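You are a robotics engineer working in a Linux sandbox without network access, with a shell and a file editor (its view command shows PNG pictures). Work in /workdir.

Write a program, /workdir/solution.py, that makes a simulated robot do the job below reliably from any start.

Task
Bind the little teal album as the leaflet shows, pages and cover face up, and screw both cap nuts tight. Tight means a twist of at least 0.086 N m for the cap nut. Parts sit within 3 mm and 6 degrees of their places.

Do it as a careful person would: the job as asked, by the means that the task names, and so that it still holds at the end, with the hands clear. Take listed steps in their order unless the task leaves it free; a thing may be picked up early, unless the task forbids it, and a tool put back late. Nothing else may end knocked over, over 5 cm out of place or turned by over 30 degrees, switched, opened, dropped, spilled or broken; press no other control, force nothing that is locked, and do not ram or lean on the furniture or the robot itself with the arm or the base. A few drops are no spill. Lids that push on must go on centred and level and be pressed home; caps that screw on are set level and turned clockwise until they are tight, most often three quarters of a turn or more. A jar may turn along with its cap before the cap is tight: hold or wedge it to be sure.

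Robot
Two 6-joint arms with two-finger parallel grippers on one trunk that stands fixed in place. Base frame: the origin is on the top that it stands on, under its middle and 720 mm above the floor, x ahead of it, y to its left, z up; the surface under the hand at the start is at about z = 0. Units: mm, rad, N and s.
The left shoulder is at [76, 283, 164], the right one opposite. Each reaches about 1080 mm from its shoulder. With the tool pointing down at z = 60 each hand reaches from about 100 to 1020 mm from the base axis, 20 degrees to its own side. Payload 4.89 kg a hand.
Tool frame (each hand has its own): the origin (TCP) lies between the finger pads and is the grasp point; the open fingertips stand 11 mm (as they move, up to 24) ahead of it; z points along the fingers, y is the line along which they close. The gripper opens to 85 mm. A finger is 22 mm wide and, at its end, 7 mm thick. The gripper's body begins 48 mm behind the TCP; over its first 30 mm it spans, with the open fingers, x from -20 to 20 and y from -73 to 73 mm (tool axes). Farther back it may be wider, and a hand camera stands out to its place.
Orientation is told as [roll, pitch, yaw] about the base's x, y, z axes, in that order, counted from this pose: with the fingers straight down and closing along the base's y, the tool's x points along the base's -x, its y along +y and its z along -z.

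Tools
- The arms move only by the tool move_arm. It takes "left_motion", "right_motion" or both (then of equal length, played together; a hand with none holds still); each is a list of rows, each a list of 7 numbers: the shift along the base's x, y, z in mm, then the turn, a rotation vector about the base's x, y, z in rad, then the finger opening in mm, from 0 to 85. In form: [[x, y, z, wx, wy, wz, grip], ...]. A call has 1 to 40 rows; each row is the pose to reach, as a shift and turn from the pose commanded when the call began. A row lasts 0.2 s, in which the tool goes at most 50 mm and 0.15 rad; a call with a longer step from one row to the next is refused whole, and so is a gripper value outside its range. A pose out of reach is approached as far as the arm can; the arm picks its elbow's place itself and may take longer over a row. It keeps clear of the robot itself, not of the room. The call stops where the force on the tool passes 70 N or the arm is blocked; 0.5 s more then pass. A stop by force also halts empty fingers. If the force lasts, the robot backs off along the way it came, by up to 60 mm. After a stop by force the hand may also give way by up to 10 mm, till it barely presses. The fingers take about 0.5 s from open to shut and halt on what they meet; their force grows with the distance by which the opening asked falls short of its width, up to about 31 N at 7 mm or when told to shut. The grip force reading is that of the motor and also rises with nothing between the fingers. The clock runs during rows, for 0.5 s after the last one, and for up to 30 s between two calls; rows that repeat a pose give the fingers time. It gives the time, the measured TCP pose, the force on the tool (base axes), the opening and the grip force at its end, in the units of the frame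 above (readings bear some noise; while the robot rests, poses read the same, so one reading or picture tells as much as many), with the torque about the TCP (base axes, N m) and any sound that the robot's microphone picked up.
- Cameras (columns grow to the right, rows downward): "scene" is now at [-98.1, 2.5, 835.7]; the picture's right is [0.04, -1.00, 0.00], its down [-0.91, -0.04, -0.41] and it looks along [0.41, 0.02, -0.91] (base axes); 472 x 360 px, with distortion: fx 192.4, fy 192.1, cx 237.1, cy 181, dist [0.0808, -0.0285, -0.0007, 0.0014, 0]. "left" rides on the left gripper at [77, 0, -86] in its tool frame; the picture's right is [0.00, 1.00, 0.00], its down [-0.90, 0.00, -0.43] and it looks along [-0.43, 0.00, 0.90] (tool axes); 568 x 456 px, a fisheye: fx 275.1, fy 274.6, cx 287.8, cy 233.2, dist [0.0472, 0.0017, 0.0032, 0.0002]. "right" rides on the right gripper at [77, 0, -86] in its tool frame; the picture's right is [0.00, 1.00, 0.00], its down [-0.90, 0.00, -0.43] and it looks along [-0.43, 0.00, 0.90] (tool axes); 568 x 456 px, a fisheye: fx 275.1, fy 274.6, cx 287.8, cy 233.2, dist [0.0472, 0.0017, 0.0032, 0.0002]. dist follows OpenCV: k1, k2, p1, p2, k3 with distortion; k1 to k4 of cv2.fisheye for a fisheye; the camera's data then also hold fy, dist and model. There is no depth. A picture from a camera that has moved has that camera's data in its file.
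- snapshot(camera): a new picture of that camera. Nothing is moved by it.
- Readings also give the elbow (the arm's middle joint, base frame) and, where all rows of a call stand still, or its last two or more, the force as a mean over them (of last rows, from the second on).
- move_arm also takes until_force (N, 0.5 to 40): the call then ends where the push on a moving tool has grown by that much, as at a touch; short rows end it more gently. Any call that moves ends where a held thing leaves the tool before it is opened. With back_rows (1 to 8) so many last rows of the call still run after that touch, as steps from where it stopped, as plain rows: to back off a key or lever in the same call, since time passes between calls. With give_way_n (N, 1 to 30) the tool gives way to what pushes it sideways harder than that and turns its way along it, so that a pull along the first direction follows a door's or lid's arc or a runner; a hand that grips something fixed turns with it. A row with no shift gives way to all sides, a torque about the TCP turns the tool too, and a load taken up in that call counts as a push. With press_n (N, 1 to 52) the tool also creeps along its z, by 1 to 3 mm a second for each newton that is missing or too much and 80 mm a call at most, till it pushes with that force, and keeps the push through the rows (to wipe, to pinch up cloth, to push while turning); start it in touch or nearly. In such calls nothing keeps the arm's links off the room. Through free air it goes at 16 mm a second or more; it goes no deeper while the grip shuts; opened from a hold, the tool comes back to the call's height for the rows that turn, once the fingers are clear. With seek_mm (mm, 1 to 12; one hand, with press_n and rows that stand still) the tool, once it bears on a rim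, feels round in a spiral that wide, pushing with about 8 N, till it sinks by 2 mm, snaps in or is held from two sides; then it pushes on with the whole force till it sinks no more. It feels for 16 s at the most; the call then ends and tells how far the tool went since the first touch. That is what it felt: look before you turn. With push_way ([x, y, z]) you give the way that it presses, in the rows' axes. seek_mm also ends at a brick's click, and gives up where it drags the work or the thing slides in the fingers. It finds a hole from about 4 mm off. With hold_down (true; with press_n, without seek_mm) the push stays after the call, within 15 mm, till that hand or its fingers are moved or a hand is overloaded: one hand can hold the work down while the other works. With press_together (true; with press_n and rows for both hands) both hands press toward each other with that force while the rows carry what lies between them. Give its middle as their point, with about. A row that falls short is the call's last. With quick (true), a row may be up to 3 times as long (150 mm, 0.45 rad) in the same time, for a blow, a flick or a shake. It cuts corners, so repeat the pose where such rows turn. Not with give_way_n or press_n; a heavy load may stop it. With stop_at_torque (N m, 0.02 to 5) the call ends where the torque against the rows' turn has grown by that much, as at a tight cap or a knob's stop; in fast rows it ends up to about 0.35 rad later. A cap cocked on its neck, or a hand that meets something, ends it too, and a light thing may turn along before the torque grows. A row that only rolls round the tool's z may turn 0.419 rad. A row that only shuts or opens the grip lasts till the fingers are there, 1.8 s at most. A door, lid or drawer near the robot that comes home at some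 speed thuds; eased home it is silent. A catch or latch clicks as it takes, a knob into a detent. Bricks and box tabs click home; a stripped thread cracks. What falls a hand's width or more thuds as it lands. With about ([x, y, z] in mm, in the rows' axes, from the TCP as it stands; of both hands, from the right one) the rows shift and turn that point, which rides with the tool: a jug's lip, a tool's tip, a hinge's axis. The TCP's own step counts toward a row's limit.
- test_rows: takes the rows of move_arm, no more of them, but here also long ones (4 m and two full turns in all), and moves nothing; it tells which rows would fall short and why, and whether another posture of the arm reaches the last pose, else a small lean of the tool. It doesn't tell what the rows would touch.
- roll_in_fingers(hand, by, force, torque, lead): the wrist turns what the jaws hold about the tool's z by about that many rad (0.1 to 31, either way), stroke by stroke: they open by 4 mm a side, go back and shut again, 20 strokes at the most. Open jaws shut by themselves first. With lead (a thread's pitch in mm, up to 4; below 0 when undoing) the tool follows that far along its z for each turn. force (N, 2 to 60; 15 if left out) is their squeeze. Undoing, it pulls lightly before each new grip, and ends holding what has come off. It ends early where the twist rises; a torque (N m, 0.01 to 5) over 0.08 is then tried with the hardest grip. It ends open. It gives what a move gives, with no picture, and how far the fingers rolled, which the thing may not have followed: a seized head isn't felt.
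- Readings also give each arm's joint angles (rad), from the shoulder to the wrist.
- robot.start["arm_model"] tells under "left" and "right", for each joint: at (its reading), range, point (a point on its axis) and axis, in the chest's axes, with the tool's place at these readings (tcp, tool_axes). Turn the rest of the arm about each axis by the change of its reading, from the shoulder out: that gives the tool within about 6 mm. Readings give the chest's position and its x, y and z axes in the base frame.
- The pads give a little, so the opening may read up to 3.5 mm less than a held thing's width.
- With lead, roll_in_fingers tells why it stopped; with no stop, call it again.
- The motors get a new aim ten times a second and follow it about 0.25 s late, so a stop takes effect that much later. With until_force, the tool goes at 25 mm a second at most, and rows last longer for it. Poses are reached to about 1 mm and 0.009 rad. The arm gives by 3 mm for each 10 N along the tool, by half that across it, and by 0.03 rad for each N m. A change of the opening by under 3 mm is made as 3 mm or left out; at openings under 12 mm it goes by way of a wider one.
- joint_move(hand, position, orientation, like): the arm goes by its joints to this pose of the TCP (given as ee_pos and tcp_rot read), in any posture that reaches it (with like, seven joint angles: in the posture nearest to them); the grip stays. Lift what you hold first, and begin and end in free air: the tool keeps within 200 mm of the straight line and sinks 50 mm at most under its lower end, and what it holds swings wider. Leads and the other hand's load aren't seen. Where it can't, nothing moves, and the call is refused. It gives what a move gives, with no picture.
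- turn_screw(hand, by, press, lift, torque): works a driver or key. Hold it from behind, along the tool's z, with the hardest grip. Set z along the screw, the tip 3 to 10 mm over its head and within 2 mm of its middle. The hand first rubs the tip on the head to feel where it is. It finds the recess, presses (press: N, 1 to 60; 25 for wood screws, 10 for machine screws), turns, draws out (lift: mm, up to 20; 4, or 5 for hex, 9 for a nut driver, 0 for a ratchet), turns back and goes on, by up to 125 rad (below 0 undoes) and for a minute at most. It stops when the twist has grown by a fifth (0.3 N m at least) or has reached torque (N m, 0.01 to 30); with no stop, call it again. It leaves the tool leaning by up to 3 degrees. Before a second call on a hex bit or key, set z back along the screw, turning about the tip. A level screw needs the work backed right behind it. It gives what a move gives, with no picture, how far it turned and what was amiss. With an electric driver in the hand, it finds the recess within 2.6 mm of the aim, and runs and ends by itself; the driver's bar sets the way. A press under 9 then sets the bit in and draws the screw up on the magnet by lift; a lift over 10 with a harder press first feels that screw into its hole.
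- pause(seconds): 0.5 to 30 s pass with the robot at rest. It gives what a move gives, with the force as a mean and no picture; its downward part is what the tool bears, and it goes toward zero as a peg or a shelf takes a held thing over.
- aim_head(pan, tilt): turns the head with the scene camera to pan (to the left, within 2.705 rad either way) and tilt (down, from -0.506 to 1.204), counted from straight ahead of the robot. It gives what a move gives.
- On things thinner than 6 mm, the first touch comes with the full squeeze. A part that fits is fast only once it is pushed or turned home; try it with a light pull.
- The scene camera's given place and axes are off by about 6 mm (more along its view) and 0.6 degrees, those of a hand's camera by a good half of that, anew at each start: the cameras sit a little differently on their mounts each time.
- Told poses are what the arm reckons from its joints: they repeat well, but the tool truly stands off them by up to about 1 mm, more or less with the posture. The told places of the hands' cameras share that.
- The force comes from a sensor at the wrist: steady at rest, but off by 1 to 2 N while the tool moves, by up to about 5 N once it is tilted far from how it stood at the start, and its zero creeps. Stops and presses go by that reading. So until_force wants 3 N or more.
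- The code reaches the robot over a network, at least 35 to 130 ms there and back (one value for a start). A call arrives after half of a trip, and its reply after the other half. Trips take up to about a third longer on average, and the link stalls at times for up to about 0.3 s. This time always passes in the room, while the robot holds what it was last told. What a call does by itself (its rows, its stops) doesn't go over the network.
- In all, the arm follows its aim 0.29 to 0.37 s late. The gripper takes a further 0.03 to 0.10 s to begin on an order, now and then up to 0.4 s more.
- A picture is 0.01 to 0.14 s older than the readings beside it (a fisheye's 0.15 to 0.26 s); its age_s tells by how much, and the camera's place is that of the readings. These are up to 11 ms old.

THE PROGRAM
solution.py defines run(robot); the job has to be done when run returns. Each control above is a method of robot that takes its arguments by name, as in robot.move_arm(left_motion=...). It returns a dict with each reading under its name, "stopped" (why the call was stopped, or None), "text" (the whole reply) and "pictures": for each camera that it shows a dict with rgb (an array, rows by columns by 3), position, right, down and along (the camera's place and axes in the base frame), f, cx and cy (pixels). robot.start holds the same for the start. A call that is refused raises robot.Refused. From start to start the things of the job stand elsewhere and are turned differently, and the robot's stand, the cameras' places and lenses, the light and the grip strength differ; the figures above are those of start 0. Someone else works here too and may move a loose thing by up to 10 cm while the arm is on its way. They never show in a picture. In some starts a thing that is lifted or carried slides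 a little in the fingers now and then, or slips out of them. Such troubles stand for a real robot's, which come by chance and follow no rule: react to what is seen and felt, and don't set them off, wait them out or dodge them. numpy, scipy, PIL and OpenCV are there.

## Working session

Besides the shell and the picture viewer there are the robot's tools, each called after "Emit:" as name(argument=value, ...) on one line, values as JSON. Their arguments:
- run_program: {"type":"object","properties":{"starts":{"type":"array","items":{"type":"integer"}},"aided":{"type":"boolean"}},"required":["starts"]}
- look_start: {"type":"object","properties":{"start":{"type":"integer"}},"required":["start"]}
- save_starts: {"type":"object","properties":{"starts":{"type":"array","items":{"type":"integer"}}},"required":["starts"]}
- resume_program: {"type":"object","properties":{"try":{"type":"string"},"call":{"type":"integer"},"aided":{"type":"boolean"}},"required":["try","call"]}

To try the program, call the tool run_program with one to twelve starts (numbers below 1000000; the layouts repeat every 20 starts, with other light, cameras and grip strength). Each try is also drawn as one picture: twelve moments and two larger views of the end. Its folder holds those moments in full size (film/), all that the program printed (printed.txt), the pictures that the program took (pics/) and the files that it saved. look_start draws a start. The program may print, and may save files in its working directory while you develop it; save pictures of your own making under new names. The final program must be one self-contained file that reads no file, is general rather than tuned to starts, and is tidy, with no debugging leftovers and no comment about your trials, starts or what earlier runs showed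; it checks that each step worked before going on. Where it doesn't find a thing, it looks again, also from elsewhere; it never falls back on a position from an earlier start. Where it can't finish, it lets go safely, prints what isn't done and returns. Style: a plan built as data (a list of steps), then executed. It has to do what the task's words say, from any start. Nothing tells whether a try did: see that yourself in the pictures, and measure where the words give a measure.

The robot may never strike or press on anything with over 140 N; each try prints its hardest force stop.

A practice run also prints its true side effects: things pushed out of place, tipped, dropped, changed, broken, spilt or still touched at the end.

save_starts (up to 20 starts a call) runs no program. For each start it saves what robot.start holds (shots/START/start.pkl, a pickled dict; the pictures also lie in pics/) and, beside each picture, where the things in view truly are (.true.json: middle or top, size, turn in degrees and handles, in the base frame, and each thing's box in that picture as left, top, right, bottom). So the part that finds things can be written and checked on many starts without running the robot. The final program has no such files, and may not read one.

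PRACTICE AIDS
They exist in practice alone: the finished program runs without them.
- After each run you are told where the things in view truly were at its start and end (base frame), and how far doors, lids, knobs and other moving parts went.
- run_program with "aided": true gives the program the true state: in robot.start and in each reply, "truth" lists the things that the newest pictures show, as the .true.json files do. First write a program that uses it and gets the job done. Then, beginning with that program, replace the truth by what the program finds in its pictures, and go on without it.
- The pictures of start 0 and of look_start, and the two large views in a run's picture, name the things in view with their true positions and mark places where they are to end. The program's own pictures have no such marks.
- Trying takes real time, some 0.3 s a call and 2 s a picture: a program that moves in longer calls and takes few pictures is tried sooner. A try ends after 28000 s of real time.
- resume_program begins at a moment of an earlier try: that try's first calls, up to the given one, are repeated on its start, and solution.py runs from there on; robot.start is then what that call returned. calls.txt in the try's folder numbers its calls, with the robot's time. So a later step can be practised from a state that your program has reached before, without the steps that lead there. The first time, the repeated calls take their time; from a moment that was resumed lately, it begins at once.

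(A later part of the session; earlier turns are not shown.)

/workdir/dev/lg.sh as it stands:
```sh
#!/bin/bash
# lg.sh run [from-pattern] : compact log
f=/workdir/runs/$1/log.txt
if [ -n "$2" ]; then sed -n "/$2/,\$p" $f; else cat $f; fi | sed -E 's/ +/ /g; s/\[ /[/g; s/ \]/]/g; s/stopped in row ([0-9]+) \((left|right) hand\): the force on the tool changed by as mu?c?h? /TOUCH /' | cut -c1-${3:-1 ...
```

```bash
cd /workdir && dev/lg.sh 048_start26 MISS 165 | grep -v "line up\|board watch\|<cp" | head -48
```

```text
[19] MISS ontop yellow page [-6.89 -0.25 0.] hd 0.00 lean [0. 0.]
[21] in hand [0.23 -0.2 -15.21] hd -179.97 lean [0.1 0.] 0.91 was [0.21 -0.18 -15.18] hd -179.92 lean [0.1 0.1] opening 55.6
[22] in hand [0.27 -0.21 -15.17] hd -179.95 lean [0.4 0.] 0.91 was [0.23 -0.2 -15.21] hd -179.97 lean [0.1 0.] opening 55.6
[22] feel TOUCH [299.34 -59.15 51.1] hd -90.10 lean [0.3 0.1] [-0.4, -0.2, 1.2]
[24] on posts? [301.62 -65.65 14.85] hd -89.69 lean [1.4 1.9] 0.14 rise [4.16 2.25]
[24] TRUE yellow page [([299.0, -58.0, 25.0], -90.0, 30)] seat [299.98 -65.91 11.] reject
[25] found yellow page [299.99 -59.6 26.16] hd -90.03 lean [-0.4 -29.6] 0.73
[25] MISHAP the yellow page did not stay on the posts
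[27] inspect yellow page [300.1 -59.52 25.32] hd -90.03 lean [-0.1 -29.9] 0.76 
[27] push yellow page [300.13 20.48 44.87] hd 89.97 lean [0. -0.] by [-0.01 -28. 0.]
[27] feel None [300.34 20.55 48.8] hd 89.99 lean [-0.1 -0.1] [-0.4, 0.1, 0.5]
[27] feel None [300.24 20.35 43.8] hd 89.99 lean [-0.1 -0.1] [0.1, -0.2, 0.1]
[27] feel TOUCH [300.34 7.45 44.3] hd 89.99 lean [-0. -0.1] [-0.4, 0.0, -0.1]
[28] found yellow page [295.37 -72.34 24.67] hd -90.03 lean [-0.3 -27.1] 0.75
[28] MISHAP the yellow page had to be pushed clear first
[31] posts right [-1.62 -3.62 -0.] [-0.39 -1.19 -0.] [0.0, 0.37]
[32] inspect yellow page [295.37 -72.76 24.28] hd -90.02 lean [-0.1 -27.4] 0.72 
[32] grasp [295.83 -73.94 30.79] hd -90.02 lean [9. -0.] open 64.0 grounded True cost 3.6
[33] last look [295.05 -72.81 23.77] hd -90.04 lean [0.2 -27.4] 0.78
[33] feel None [295.64 -74.55 34.2] hd -89.99 lean [9.4 0.1] [-0.8, 0.9, -0.2]
[33] feel None [295.44 -73.55 25.8] hd -89.99 lean [9.4 0.1] [-0.8, 0.6, 0.1]
[33] gripped opening 56.8 force 21.6 [1.1, 0.5, 5.6] short -4.43
[34] in hand [0.27 3.11 -2.79] hd 179.86 lean [-29. 9.] 0.76 was [0.2 0. -3.46] hd 179.99 lean [-27.2 8.8] opening 56.8
[34] MISHAP the yellow page sits askew in the fingers
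[35] lay down yellow page [384.53 -65.01 8.2] hd -89.93 lean [0. 0.] on edge False
[35] feel None [388.44 -65.85 46.9] hd -94.57 lean [10. 28.4] [-0.5, 2.4, 0.2]
[35] feel TOUCH [388.34 -65.55 40.8] hd -94.57 lean [10. 28.4] [-0.6, 2.8, 1.0]
[37] posts right [0. 0. 0.] [0. 0. 0.] [0.0, 0.0]
[38] shifted yellow page [384.53 -65.01 8.2] hd -89.93 lean [0. 0.] to [379.33 -60.27 2.88] hd -89.24 lean [-0.8 15.8] 0.33
[38] inspect yellow page [379.33 -61.13 3.11] hd -89.45 lean [-0.2 16.] 0.31 
[38] MISHAP the yellow page is not clearly seen
[42] shifted cream page [373.9 98.28 18.54] hd 101.43 lean [-0.3 0.2] to [372.12 94.55 20.43] hd 101.81 lean [0.5 -0.2] 0.95
[42] found yellow page [375.68 -63.76 26.69] hd -89.12 lean [0.9 -30.7] 0.84
[44] posts right [0. 0. 0.] [0. 0. 0.] [0.0, 0.0]
[45] inspect yellow page [376.54 -63.99 26.23] hd -89.43 lean [0.1 -31.4] 0.75 
[45] grasp [366.31 -67.38 43.07] hd -84.63 lean [9.8 -31.] open 64.0 grounded True cost 1.93
[46] last look [375.76 -63.34 25.33] hd -89.22 lean [0.6 -31.4] 0.89
[46] feel None [364.94 -68.25 45.5] hd -84.49 lean [10.2 -30.] [-0.9, 0.1, -0.4]
[46] feel TOUCH [366.64 -67.25 41.4] hd -84.49 lean [10.2 -30.] [-0.9, 0.0, 0.4]
[46] gripped opening 51.2 force 0.1 [-0.9, -0.3, -0.5] short -0.53
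[46] MISHAP the fingers did not take hold of the yellow page
[49] posts right [0. 0. 0.] [0. 0. 0.] [0.0, 0.0]
[50] shifted yellow page [376.31 -63.35 24.96] hd -89.15 lean [0.7 -30.2] to [380.82 -62.84 26.02] hd -87.89 lean [0.9 -30.2] 0.8
[50] inspect yellow page [380.82 -62.84 26.02] hd -87.89 lean [0.9 -30.2] 0.8 
[50] grasp [370.99 -59.86 42.69] hd -92.53 lean [-8.7 -30.3] open 64.0 grounded True cost 1.58
[51] last look [380.44 -62.48 25.16] hd -87.48 lean [1.8 -30.4] 0.9
[51] feel None [369.54 -59.55 44.8] hd -92.17 lean [-7.9 -29.6] [0.5, -1.2, 0.0]
[51] feel TOUCH [371.74 -60.25 41.] hd -92.22 lean [-8. -29.5] [0.0, -1.1, 0.9]
```

```bash
cd /workdir && dev/lg.sh 048_start28 "MISS onehole cream" 150 | grep -v "line up\|board watch\|<cp\|shifted" | sed -n 4,44p | sed -E 's/ was .* opening/ opening/'
```

```text
[160] in hand [-0.04 -0.08 -15.14] hd -0.25 lean [-0.3 0.1] 0.96 opening 55.5
[160] feel None [294.96 -59.91 40.9] hd 81.68 lean [0.1 -0.3] [1.4, -0.5, -0.3]
[162] on posts? [300.47 -63.18 19.51] hd -89.88 lean [1.3 -1.7] 0.26 rise [0.2 -1.61]
[162] TRUE cream page [([294.0, -60.0, 20.0], -98.0, 0)] seat [300.45 -63.48 20.8] reject
[163] found cream page [294.93 -59.95 20.8] hd -98.57 lean [0.6 -1.3] 0.98
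[163] MISHAP the cream page did not stay on the posts
[165] inspect cream page [294.85 -59.87 20.89] hd -98.50 lean [-0.7 -0.1] 0.97 
[165] grasp [292.39 -75.78 42.23] hd 81.58 lean [19.7 -3.2] open 64.0 grounded False cost 2.58
[166] last look [294.77 -59.6 21.31] hd -98.53 lean [-0.7 -1.2] 0.96
[166] feel None [291.66 -77.21 46.1] hd 82.14 lean [19.7 -3.5] [2.0, -1.8, -1.2]
[166] feel None [292.26 -75.51 42.3] hd 82.14 lean [19.7 -3.5] [1.7, -1.3, -1.1]
[166] gripped opening 57.2 force 2.1 [0.3, 14.0, 19.5] short -0.22
[166] MISHAP the fingers did not take hold of the cream page
[167] MISHAP the left hand was stopped: fell short
[169] gone cream page [294.8 -59.75 21.18] hd -98.50 lean [-0.6 -0.7] 0.07
[169] found cream page [280.95 -138.03 26.08] hd -112.56 lean [14.1 -5.9] 0.5
[169] MISHAP the cream page is no longer where it was
[171] inspect cream page [279.91 -138.44 25.67] hd -112.37 lean [14.3 -8.4] 0.77 
[171] grasp [277.7 -142.2 40.34] hd -112.37 lean [14.3 -8.4] open 64.0 grounded False cost 0.03
[172] last look [280.02 -138.05 25.32] hd -112.35 lean [15.2 -6.6] 0.82
[172] feel TOUCH [277.51 -143.67 47.9] hd -112.73 lean [15.1 -7.] [-0.1, 1.3, 0.8]
[172] MISHAP the fingers met something above the cream page
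[174] inspect cream page [280.07 -138.2 25.59] hd -112.34 lean [14.6 -8.3] 0.76 
[174] grasp [278.51 -140.15 45.02] hd -112.67 lean [6.1 -4.7] open 64.0 grounded True cost 1.58
[175] last look [279.83 -138.18 25.32] hd -112.71 lean [15. -7.3] 0.8
[175] feel None [279.41 -140.47 49.2] hd -112.39 lean [6.3 -3.] [0.2, 0.6, 0.8]
[175] feel None [279.71 -139.47 40.9] hd -112.39 lean [6.3 -3.] [0.2, 1.1, 1.0]
[175] gripped opening 55.5 force 24.4 [0.2, 1.6, 0.5] short -4.14
[176] in hand [-1.04 -0.03 -14.77] hd 179.87 lean [-0.2 -9.4] 0.92 opening 55.5
[178] in hand [-1.17 -0.07 -14.75] hd 179.83 lean [-0.2 -9.5] 0.88 opening 55.5
[179] in hand [-1.08 -0.06 -14.71] hd 179.84 lean [-0.3 -9.7] 0.84 opening 55.5
[180] in hand [-1.18 -0.05 -14.62] hd 179.81 lean [-0.4 -10.] 0.92 opening 55.5
[180] feel TOUCH [300.21 -59.37 50.9] hd -90.22 lean [-9.7 0.6] [0.0, 1.1, 2.3]
[181] in hand [-1.44 0.16 -14.54] hd 179.81 lean [-2.5 -11.9] 0.95 opening 55.5
[181] lowered [299.67 -63.21 36.66] hd -90.56 lean [2.1 -1.9] holes [-39.49 20.26 29.8 40.45 19.9 26.82]
[182] in hand [-1.27 0.18 -14.51] hd 179.84 lean [-2.5 -12.] 0.96 opening 55.5
[182] feel TOUCH [300.61 -58.27 52.2] hd -89.47 lean [-11.7 2.1] [-0.6, -0.9, 0.6]
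[183] in hand [-1.26 0.18 -14.52] hd 179.85 lean [-2.5 -12.2] 0.96 opening 55.5
[183] lowered [299.82 -62.37 38.1] hd -90.09 lean [0.4 -0.3] holes [-40.55 20.09 29.52 39.45 20.37 28.92]
[184] in hand [-1.23 0.18 -14.48] hd 179.85 lean [-2.5 -12.3] 0.96 opening 55.5
[185] in hand [-1.25 0.18 -14.44] hd 179.83 lean [-2.5 -12.4] 0.96 opening 55.5
```

```bash
cd /workdir && dev/lg.sh 048_start34 "MISS ontop spacer" 150 | grep -v "line up\|board watch\|<cp\|shifted\|TRUE" | sed -n 4,40p | sed -E 's/ was .* opening/ opening/'
```

```text
[104] in hand [-0.97 -0.12 -21.57] hd 0.68 lean [0. -9.8] 0.76 opening 14.1
[105] in hand [-1.01 -0.13 -21.44] hd 0.70 lean [0. -9.8] 0.78 opening 14.1
[106] in hand [-1.02 -0.09 -21.4] hd 0.65 lean [-0. -9.8] 0.81 opening 14.1
[107] in hand [-1.04 -0.1 -21.41] hd 0.63 lean [-0. -9.8] 0.83 opening 14.1
[107] feel TOUCH [318.85 -56.16 58.3] hd -90.50 lean [-9.9 0.2] [0.3, 0.2, 1.2]
[109] on posts? [320.66 -65.2 17.65] hd -89.30 lean [0.9 -0.2] 0.02 rise [-1.23 -2.48]
[110] MISHAP the spacer strip did not stay on the posts
[114] found spacer strip [321.06 -64.55 18.09] hd 90.13 lean [0.4 -38.8] 0.54
[116] on posts? [319.11 -64.25 20.15] hd -90.20 lean [-0.6 -0.] 0.04 rise [0.23 1.07]
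[117] MISHAP the spacer strip did not stay on the posts
[124] found spacer strip [322.94 -64.76 16.93] hd 89.89 lean [-0.4 11.7] 0.75
[126] on posts? [318.94 -64.2 20.49] hd -90.22 lean [-0.7 0.4] 0.05 rise [0.51 1.47]
[127] MISHAP the spacer strip did not stay on the posts
[148] MISHAP no spacer strip is to be seen
[169] MISHAP no spacer strip is to be seen
[190] MISHAP no spacer strip is to be seen
[211] MISHAP no spacer strip is to be seen
[232] MISHAP no spacer strip is to be seen
[239] found spacer strip [320.78 -64.72 18.16] hd 90.06 lean [0.5 -40.1] 0.55
[241] on posts? [318.89 -65.42 20.84] hd -90.14 lean [-0.6 0.4] 0.05 rise [0.95 1.74]
[242] MISHAP the spacer strip did not stay on the posts
[249] found spacer strip [323.14 -64.55 17.06] hd -90.00 lean [-0.3 11.7] 0.72
[251] on posts? [318.95 -64.1 20.98] hd -90.25 lean [-0.9 -0.] 0.04 rise [0.83 2.13]
[252] MISHAP the spacer strip did not stay on the posts
[259] found spacer strip [323.09 -64.47 17.04] hd -89.99 lean [-0.2 11.5] 0.64
[261] on posts? [318.77 -65.37 20.88] hd -90.15 lean [-0.9 0.6] 0.06 rise [0.75 2.]
[262] MISHAP the spacer strip did not stay on the posts
[269] found spacer strip [323.34 -65.03 16.55] hd -90.03 lean [-0.2 13.7] 0.7
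[271] on posts? [318.81 -65.13 20.91] hd -90.25 lean [-0.6 0.6] 0.04 rise [0.97 1.84]
[272] MISHAP the spacer strip did not stay on the posts
[283] found spacer strip [217.13 -129.37 5.51] hd -89.87 lean [-0.3 83.] 0.55
[284] gone spacer strip [217.13 -129.37 5.51] hd -89.87 lean [-0.3 83.] 0.0
[284] MISHAP the spacer strip is no longer where it was
[295] found spacer strip [216.84 -117.02 4.15] hd -89.50 lean [-1.1 81.9] 0.5
[296] gone spacer strip [216.84 -117.02 4.15] hd -89.50 lean [-1.1 81.9] 0.0
[296] MISHAP the spacer strip is no longer where it was
[317] MISHAP no spacer strip is to be seen
```

```bash
cd /workdir && wc -l src/*.py && cat src/10_geometry.py src/20_vision.py
```

```text
  230 src/10_geometry.py
  262 src/20_vision.py
  239 src/30_finding.py
  181 src/40_hand.py
  341 src/50_bench.py
  638 src/60_job.py
 1891 total
"""Bind the teal album: stack its leaves on the two posts and screw the cap nuts tight.

Everything is located with the hand cameras, by fitting the parts' known outlines to the
pictures. Lengths are in mm and angles in rad; a pose is a 4 x 4 matrix in the base frame.
"""
import itertools
import re
from collections import Counter
from dataclasses import dataclass, replace
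from functools import cache, cached_property

import cv2
import numpy as np
from scipy.spatial.transform import Rotation


class Mishap(Exception):
    """Something went amiss that another try may put right."""


# ---------------------------------------------------------------- geometry

UP = np.array([0.0, 0.0, 1.0])
FINGERS_DOWN = np.diag([-1.0, 1.0, -1.0])
inverse = np.linalg.inv


def frame(origin=(0, 0, 0), axes=np.eye(3)):
    pose = np.eye(4)
    pose[:3, :3], pose[:3, 3] = axes, origin
    return pose


def placed(pose, points):
    """Points given in a pose's own axes, in the outer frame."""
    return np.asarray(points, float) @ pose[:3, :3].T + pose[:3, 3]


def turn(vector):
    return Rotation.from_rotvec(vector).as_matrix()


def turn_between(first, second):
    return Rotation.from_matrix(second[:3, :3] @ first[:3, :3].T).as_rotvec()


def shifted(pose, shift):
    return frame(pose[:3, 3] + shift, pose[:3, :3])


def at_height(pose, z):
    return frame((pose[0, 3], pose[1, 3], z), pose[:3, :3])


def level(origin, heading):
    return frame(origin, turn(UP * heading))


def unit(vectors):
    return vectors / (np.linalg.norm(vectors, axis=-1, keepdims=True) + 1e-12)


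def wrapped(angle):
    return (angle + np.pi) % (2 * np.pi) - np.pi


def lean_to(direction):
    """The smallest turn that takes the vertical to this direction."""
    return unit(np.cross(UP, direction)) * np.arccos(np.clip(direction[2], -1, 1))


def tilt_of(pose):
    return float(np.arccos(min(1.0, abs(pose[2, 2]))))


def heading_of(pose):
    return float(np.arctan2(pose[1, 0], pose[0, 0]))


def tool_pose(origin, yaw, lean=(0, 0, 0)):
    """Fingers down, then leaned, then turned about the vertical."""
    return frame(origin, turn(UP * yaw) @ turn(lean) @ FINGERS_DOWN)


def yaw_and_lean(tool):
    lean = lean_to(-tool[:3, 2])
    yaw = heading_of(turn(-lean) @ tool[:3, :3] @ FINGERS_DOWN)
    return yaw, turn(-UP * yaw) @ lean


def advanced(tool, distance):
    return tool @ frame((0, 0, distance))


def grid(*axes):
    return np.array(list(itertools.product(*axes)), float)


def ring(count):
    angles = np.arange(count) * 2 * np.pi / count
    return np.stack([np.cos(angles), np.sin(angles), 0 * angles], 1)


@dataclass
class Box:
    pose: np.ndarray
    half: np.ndarray

    @staticmethod
    def spanning(pose, x, y, z):
        limits = np.array([x, y, z], float)
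        return Box(pose @ frame(limits.mean(1)), np.ptp(limits, axis=1) / 2)

    def distance(self, points):
        """Distance of the points from the box, negative inside it."""
        beyond = np.abs(placed(inverse(self.pose), points)) - self.half
        return np.linalg.norm(np.maximum(beyond, 0), axis=-1) + np.minimum(beyond.max(-1), 0)

    def widened(self, margin):
        return Box(self.pose, self.half + (margin, margin, 0))

    def corners(self):
        return placed(self.pose, grid((-1, 1), (-1, 1), (-1, 1)) * self.half)

    def entry(self, starts, rays):
        """After how many ray lengths each ray enters the box; infinite where it misses."""
        starts, rays = placed(inverse(self.pose), starts), rays @ self.pose[:3, :3] + 1e-9
        first, second = (-self.half - starts) / rays, (self.half - starts) / rays
        enter, leave = np.minimum(first, second).max(-1), np.maximum(first, second).min(-1)
        return np.where((enter < leave) & (enter > 0), enter, np.inf)


# ---------------------------------------------------------------- the kit

@dataclass(frozen=True)
class Kind:
    """A part's shape. Its frame lies in the middle of its top face: x along it, y toward
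    the spine, z up. Its tint is its colour as seen beside the grey of the board; `pallor`
    tells how far its edges show by brightness rather than by colour. A round part has
    `bevels`: how far below its top and above its foot its wall ends."""
    name: str
    length: float
    width: float
    thickness: float
    tint: tuple
    pallor: float
    hole_y: float = None
    relief: float = 0.0
    bevels: tuple = None


BACK = Kind("back cover", 134, 57, 3, (-0.59, 0.02, -0.03), 0.1)
FRONT = Kind("front cover", 134, 57, 3, (-0.59, 0.02, -0.03), 0.15, hole_y=20)
YELLOW = Kind("yellow page", 130, 56, 2, (0.22, -0.90, 0.41), 0.4, hole_y=20, relief=3)
PINK = Kind("pink page", 130, 56, 2, (0.33, 0.05, 0.50), 0.6, hole_y=20, relief=3)
CREAM = Kind("cream page", 130, 56, 2, (0.11, -0.16, 0.72), 1.0, hole_y=20)
SPACER = Kind("spacer strip", 130, 14, 3, (0.25, -0.32, 0.27), 0.7, hole_y=0)
NUT = Kind("cap nut", 18, 18, 12, (0.32, -1.15, -0.15), 1.0, bevels=(3.5, 1.5))
UPTURNED_NUT = replace(NUT, bevels=(0.3, 3.0))
POST = Kind("post", 5, 5, 9, (0.25, -1.0, 0.1), 1.0, bevels=(0.0, 0.0))
BOARD = Kind("board", 880, 240, 6, (0.0, 0.0, 0.0), 0.3)

HOLE_X, HOLE_RADIUS = 40.0, 3.1
POST_Y, POST_HEIGHT = 20.0, 24.0
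NUT_DOME, THREAD_PITCH = NUT.bevels[0], 0.8
LEAFLET_LENGTH, LEAFLET_DEPTH, LEAFLET_HEIGHT, LEAFLET_LEAN = 420.0, 193.0, 300.0, 0.44

# The board's make: where the back cover sits in its frame, and its rests (x, y, length).
JIG_Y = -40.0
RESTS = [(side * x, 55, 50) for side in (-1, 1) for x in (120, 220)] + [
    (-290, 45, 50), (-390, 45, 50), (280, -50, 50), (380, -50, 50),
    (290, 50, 12), (390, 50, 12), (-120, -50, 12), (-220, -50, 12)]
REST_WIDTH, REST_HEIGHT = 8.0, 10.0


@dataclass(eq=False)
class Part:
    kind: Kind
    pose: np.ndarray
    score: float = 0.0
    failures: int = 0
    tipped: int = 0    # a nut's quarter turns from upright; its pose is level even so, with x along a lying axis

    @property
    def middle(self):
        return self.pose[:3, 3]

    def box(self):
        kind = self.kind
        return Box.spanning(self.pose, (-kind.length / 2, kind.length / 2),
                            (-kind.width / 2, kind.width / 2), (-kind.thickness, kind.relief))

    def underside(self):
        kind = self.kind
        if kind is NUT:
            return placed(self.pose, ring(12) * kind.width / 2 - UP * kind.thickness)
        return placed(self.pose, grid(np.linspace(-0.5, 0.5, 27) * kind.length,
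                                      np.linspace(-0.5, 0.5, 9) * kind.width, [-kind.thickness]))

    def holes(self):
        return placed(self.pose, grid((-HOLE_X, HOLE_X), [self.kind.hole_y], [0]))


# ---------------------------------------------------------------- the gripper

FINGER_WIDTH, FINGER_THICKNESS = 22.0, 7.0


def tip_reach(opening):
    """How far the fingertips stand ahead of the TCP: they swing on an arc."""
    return np.sqrt(53.5 ** 2 - ((opening - 14) / 2) ** 2) - 29.4


@cache
def finger_points(opening):
    """Points on the fingers' tips and outer sides, in the tool frame."""
    gap, tip = opening / 2, tip_reach(opening)
    across = np.linspace(-0.5, 0.5, 5) * FINGER_WIDTH
    profile = ((0, 0), (FINGER_THICKNESS / 2, 0), (FINGER_THICKNESS, 0), (11, 14), (15, 24), (21, 34))
    return np.array([(x, side * (gap + out), tip - back)
                     for side in (-1, 1) for out, back in profile for x in across])


BODY_POINTS = np.vstack([
    grid((-20, 20), (-73, -40, 40, 73), (-45, -75)),
    grid((60, 100), (-22, 22), (-72, -115)),
    grid((-42, 0, 42), (-42, 0, 42), (-100, -160, -220, -280)),
])


# ---------------------------------------------------------------- pictures

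def tint_of(rgb, grey):
    """Redness, blueness and brightness of colours, as logs relative to the board's grey."""
    logs = np.log((np.maximum(rgb, 0) + 4) / (grey + 4))
    return np.stack([logs[..., 0] - logs[..., 1], logs[..., 2] - logs[..., 1], logs.mean(-1)], -1)


def likeness(tints, kind):
    """From 0 to 1: how much these tints look like that kind of part."""
    red, blue, _ = kind.tint
    spread = (0.07 + 0.2 * abs(red), 0.07 + 0.3 * abs(blue),
              1.0 if kind.bevels else 0.22 if kind is CREAM else 0.4)
    return np.exp(-0.5 * (((tints - kind.tint) / spread) ** 2).sum(-1))


class Eye:
    """A hand camera: where it sits on the tool, as told and as measured, and its colour cast."""

    def __init__(self, mount):
        self.mount = mount
        self.error = np.eye(4)
        self.grey, self.doubt = np.array([95.0, 105.0, 113.0]), 0.22

    def learn_grey(self, views):
        self.grey, self.doubt = np.median([view.grey for view in views], 0), 0.08


def told_camera(picture):
    axes = np.stack([picture["right"], picture["down"], picture["along"]], 1)
    return frame(picture["position"], Rotation.from_matrix(axes).as_matrix())


class View:
    """One picture from a hand camera."""

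    def __init__(self, picture, eye, opening):
        self.rgb = np.asarray(picture["rgb"], np.float32)
        self.told = told_camera(picture)
        self.focal = np.array([picture["f"], picture["fy"]])
        self.centre = np.array([picture["cx"], picture["cy"]])
        self.lens = np.r_[np.asarray(picture["dist"], float)[3::-1], 1.0]
        self.eye, self.opening = eye, opening

    @cached_property
    def grey(self):
        """The board's colour in this picture: the commonest dull colour below the camera."""
        _, colours, seen = self.plan(BOARD.thickness, 4, 160)
        red, blue, bright = tint_of(colours[seen], self.eye.grey).T
        dull = colours[seen][(np.abs(red) < self.eye.doubt) & (np.abs(blue) < 0.8 * self.eye.doubt) & (np.abs(bright) < 0.6)]
        return np.median(dull, 0) if len(dull) > 200 else self.eye.grey

    @property
    def camera(self):
        return self.told @ self.eye.error

    @property
    def tool(self):
        return self.told @ inverse(self.eye.mount)

    def project(self, points):
        local = placed(inverse(self.camera), points)
        angle = np.arctan2(np.linalg.norm(local[..., :2], axis=-1), local[..., 2])
        radius = angle * np.polyval(self.lens, angle ** 2)
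        return self.centre + self.focal * unit(local[..., :2]) * radius[..., None]

    def pixels(self, spots):
        spots = np.atleast_2d(np.asarray(spots, np.float32).T).T
        sheet = spots.reshape(-1, spots.shape[-2], 2)
        found = cv2.remap(self.rgb, sheet, None, cv2.INTER_CUBIC, borderMode=cv2.BORDER_REPLICATE)
        return found.reshape(*spots.shape[:-1], 3)

    def colours(self, points):
        return self.pixels(self.project(points))

    def sees(self, points, screens=()):
        """Which points lie in the picture, not hidden by the gripper or the given boxes."""
        spots = self.project(points)
        size = np.array(self.rgb.shape[1::-1])
        seen = ((spots > 4) & (spots < size - 5)).all(-1)
        seen &= np.linalg.norm((spots - self.centre) / self.focal, axis=-1) < 1.08
        eye = self.camera[:3, 3]
        for box in [*self.gripper(), *screens]:
            seen &= box.entry(eye, points - eye) >= 1
        return seen

    def facing(self, pose):
        """How squarely the face at this pose is turned to the camera, from -1 to 1."""
        return unit(self.camera[:3, 3] - pose[:3, 3]) @ pose[:3, 2]

    def gripper(self):
        tool, gap, tip = self.tool, self.opening / 2 + 0.8, tip_reach(self.opening)
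        boxes = [Box.spanning(tool, (-22, 22), (-45, 45), (-120, -54))]
        for side in (-1, 1):
            for x, y, z in ((12.5, (gap, gap + 8), (tip - 15, tip + 1.5)),
                            (12.5, (gap, gap + 14), (tip - 42, tip - 15)),
                            (21, (gap, gap + 33), (tip - 62, tip - 36)),
                            (21, (min(gap, 18), 75), (-70, tip - 50))):
                boxes.append(Box.spanning(tool, (-x, x), side * np.array(y), z))
        return boxes

    def plan(self, z, step, reach=260):
        """The picture redrawn from straight above on a level plane: points, colours, seen."""
        offsets = np.arange(-reach, reach + step, step)
        x, y = np.meshgrid(offsets + self.camera[0, 3], offsets + self.camera[1, 3])
        points = np.stack([x, y, np.full_like(x, z)], -1)
        return points, self.colours(points), self.sees(points)


# ---------------------------------------------------------------- fitting outlines

def flat_outline(kind):
    """Points on the top face's rim and holes, the way out of the face at each, and which
    side (0 to 3) or hole (4, 5) each belongs to."""
    points, outward, groups = [], [], []
    along = np.linspace(-1, 1, 32) * (kind.length / 2 - 3)
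    across = np.linspace(-1, 1, 14 if kind.width > 20 else 6) * (kind.width / 2 - 2.5)
    for index, side in enumerate((-1, 1)):
        rims = [(grid(along, [side * kind.width / 2], [0]), [0, side, 0], index),
                (grid([side * kind.length / 2], across, [0]), [side, 0, 0], 2 + index)]
        if kind.hole_y is not None:
            rims.append((ring(12) * HOLE_RADIUS + [side * HOLE_X, kind.hole_y, 0], -ring(12), 4 + index))
        for rim, way, group in rims:
            points.append(rim)
            outward.append(np.broadcast_to(way, rim.shape))
            groups.append(np.full(len(rim), group))
    return np.concatenate(points), np.concatenate(outward), np.concatenate(groups)


def round_outline(kind, eye):
    """A round part's silhouette from this place (in its own frame): points, way out, way along."""
    radius, top, bottom = kind.width / 2, -kind.bevels[0], kind.bevels[1] - kind.thickness
    wall_seen = ring(32) @ eye > radius
    points, along = [], []
    for z, face_seen in ((top, eye[2] > top), (bottom, eye[2] < bottom)):
        rim = ring(32)[wall_seen != face_seen]
        points.append(rim * radius + UP * z)
        along.append(np.cross(UP, rim))
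    distance = np.hypot(*eye[:2])
    if distance > 4 * radius:
        for side in (-1, 1):
            angle = np.arctan2(eye[1], eye[0]) + side * np.arccos(radius / distance)
            points.append(grid([radius * np.cos(angle)], [radius * np.sin(angle)],
                               np.linspace(bottom + 1.5, top - 1.5, 5)))
            along.append(np.tile(UP, (5, 1)))
    points = np.concatenate(points)
    return points, unit(points - UP * (top + bottom) / 2), np.concatenate(along)


def outline(kind, pose, view):
    """A part's outline in the base frame. Where a side face shows, the edge is blurred:
    `blur` is that face's width in pixels."""
    eye = placed(inverse(pose), view.camera[:3, 3])
    if kind.bevels:
        points, outward, along = round_outline(kind, eye)
        groups, blur = np.zeros(len(points), int), np.zeros(len(points))
    else:
        points, outward, groups = flat_outline(kind)
        along = np.cross(UP, outward)
        facing = np.maximum(0, ((eye - points) * outward).sum(1))
        blur = kind.thickness * view.focal[0] * facing / ((eye - points) ** 2).sum(1)
        points = points - UP * (0.3 * kind.thickness * (facing > 0))[:, None]
    return placed(pose, points), outward @ pose[:3, :3].T, along @ pose[:3, :3].T, groups, blur


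def find_edges(view, kind, points, outward, along, reach):
    """Look up to `reach` pixels across each outline point for the place where the part's
    colour ends. Gives those places, the directions looked along and the contrast there."""
    spots = view.project(points)
    tangent = unit(view.project(points + 0.1 * along) - spots)
    normal = tangent[:, ::-1] * [1, -1]
    normal *= np.sign(((view.project(points + 0.1 * outward) - spots) * normal).sum(1))[:, None]
    steps = np.arange(-reach - 3, reach + 3.1, 0.25)
    line = spots[:, None] + steps[:, None] * normal[:, None]
    profile = sum(view.pixels(line + k * tangent[:, None]) for k in (-1, 0, 1)) / 3
    like = likeness(tint_of(profile, view.grey), kind)[:, steps < reach - 2.5]
    own = like >= 0.7 * np.percentile(like, 85)
    if kind.bevels:
        profile = 300 * (profile + 2) / (profile + 2).sum(-1, keepdims=True)
    grey = unit(view.grey)
    profile = profile - (1 - kind.pallor) * (profile @ grey)[..., None] * grey
    colour = np.median(profile[:, steps < reach - 2.5][own], 0)
    away = np.linalg.norm(profile - colour, axis=-1)
    middle = np.arange(12, len(steps) - 12)
    score = (away[:, middle + 4] - away[:, middle - 4]) \
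        / (1 + (away[:, middle - 10] / (0.22 * np.linalg.norm(colour))) ** 4) \
        * np.exp(-0.5 * (steps[middle] / (1.2 * reach)) ** 2)
    best, rows = middle[score.argmax(1)], np.arange(len(points))
    near = profile[rows[:, None], best[:, None] + np.arange(-12, 13)]
    away = np.linalg.norm(near - near[:, 1:5].mean(1, keepdims=True), axis=-1)
    rise = away[:, 10:-4] - away[:, 4:-10]
    peak = rise[:, 1:-1].argmax(1) + 1
    before, at, after = rise[rows, peak - 1], rise[rows, peak], rise[rows, peak + 1]
    fraction = np.clip(0.5 * (before - after) / np.minimum(before - 2 * at + after, -1e-6), -1, 1)
    offset = steps[best] + 0.25 * (peak - 5 + fraction)
    return spots + offset[:, None] * normal, normal, np.minimum(at, 2 * score.max(1))


@dataclass
class Fit:
    """An outline laid on pictures. `support` is the share of its visible points that met
    an edge, overall and for each side and hole; `seen` is the share of it in view."""
    pose: np.ndarray
    support: float
    sides: np.ndarray
    seen: float


FIXED = 1e-4
LOOSE = (6.0, 6.0, 6.0, 0.2, 0.2, 0.2)
LYING = (10.0, 10.0, FIXED, FIXED, FIXED, 0.1)
ADRIFT = (100.0, 100.0, FIXED, FIXED, FIXED, 0.2)
HELD = (0.5, 0.3, 0.4, 0.01, 0.005, 0.008)
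SLIDING = (6.0, 0.4, 6.0, 0.03, 0.2, 0.01)
SINKING = (0.3, 0.4, 6.0, FIXED, FIXED, FIXED)
THREADED = (0.4, 0.4, 3.0, 0.05, 0.03, 0.008)


def fit_outline(kind, pose, views, reaches=(8, 5, 3, 2), freedom=LOOSE, screens=(), eye=None):
    """Move the pose till the part's outline lies on the edges in all views. `freedom` is how
    far it may be off, along and about its own axes. With `eye`, that camera's mounting is
    fitted too. Shiny brass looks larger or smaller with the light, so its size is left free."""
    freedom, swell = ((*freedom[:3], FIXED, FIXED, FIXED), 1.0) if kind.bevels else (freedom, FIXED)
    stiffness = 1 / np.r_[freedom, [5.0] * 3 + [0.01] * 3 if eye else [1e-6] * 6, swell] ** 2
    travel, axes = np.zeros(13), pose[:3, :3]
    for reach in reaches:
        rows, misses, contrasts, groups, blurs, total = [], [], [], [], [], 0
        for view in views:
            points, outward, along, group, blur = outline(kind, pose, view)
            seen = view.sees(points, screens)
            total = max(total, len(points))
            if seen.sum() < 6:
                continue
            points = points[seen]
            edges, normal, contrast = find_edges(view, kind, points, outward[seen], along[seen], reach)
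            spots, camera = view.project(points), view.camera
            slope = np.stack([((view.project(points + 0.05 * axis) - spots) * normal).sum(1) / 0.05
                              for axis in np.eye(3)], 1)
            rows.append(np.hstack([slope @ axes, np.cross(points - pose[:3, 3], slope) @ axes, -slope @ camera[:3, :3],
                                   -np.cross(points - camera[:3, 3], slope) @ camera[:3, :3], np.ones((len(points), 1))]))
            misses.append(((edges - spots) * normal).sum(1) - travel[12])
            contrasts.append(contrast)
            groups.append(group[seen])
            blurs.append(blur[seen])
        if not rows:
            return Fit(pose, 0.0, np.zeros(6), 0.0)
        seen = max(map(len, rows)) / total
        rows, misses, contrasts, groups, blurs = map(np.concatenate, (rows, misses, contrasts, groups, blurs))
        trust, step = np.clip((contrasts - 4) / 16, 0, 1) / (1 + blurs ** 2), np.zeros(13)
        for scale in np.geomspace(reach, 0.25 * reach, 8):
            weight = 2 * trust / (1 + ((misses - rows @ step) / (scale + 0.3 * blurs)) ** 2) ** 2
            step = np.linalg.solve((rows.T * weight) @ rows + np.diag(stiffness),
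                                   (rows.T * weight) @ misses - stiffness * travel)
        travel += step
        pose = frame(pose[:3, 3] + axes @ step[:3], turn(axes @ step[3:6]) @ pose[:3, :3])
        if eye:
            eye.error = eye.error @ frame(step[6:9], turn(step[9:12]))
    met = (np.abs(misses - rows @ step) < 0.9 + 0.4 * blurs) & (contrasts > 7) & (abs(travel[12]) < 1.6)
    sides = np.array([met[groups == k].mean() if (groups == k).sum() > 2 else np.nan for k in range(6)])
    return Fit(pose, float(met.mean()), sides, seen)
```

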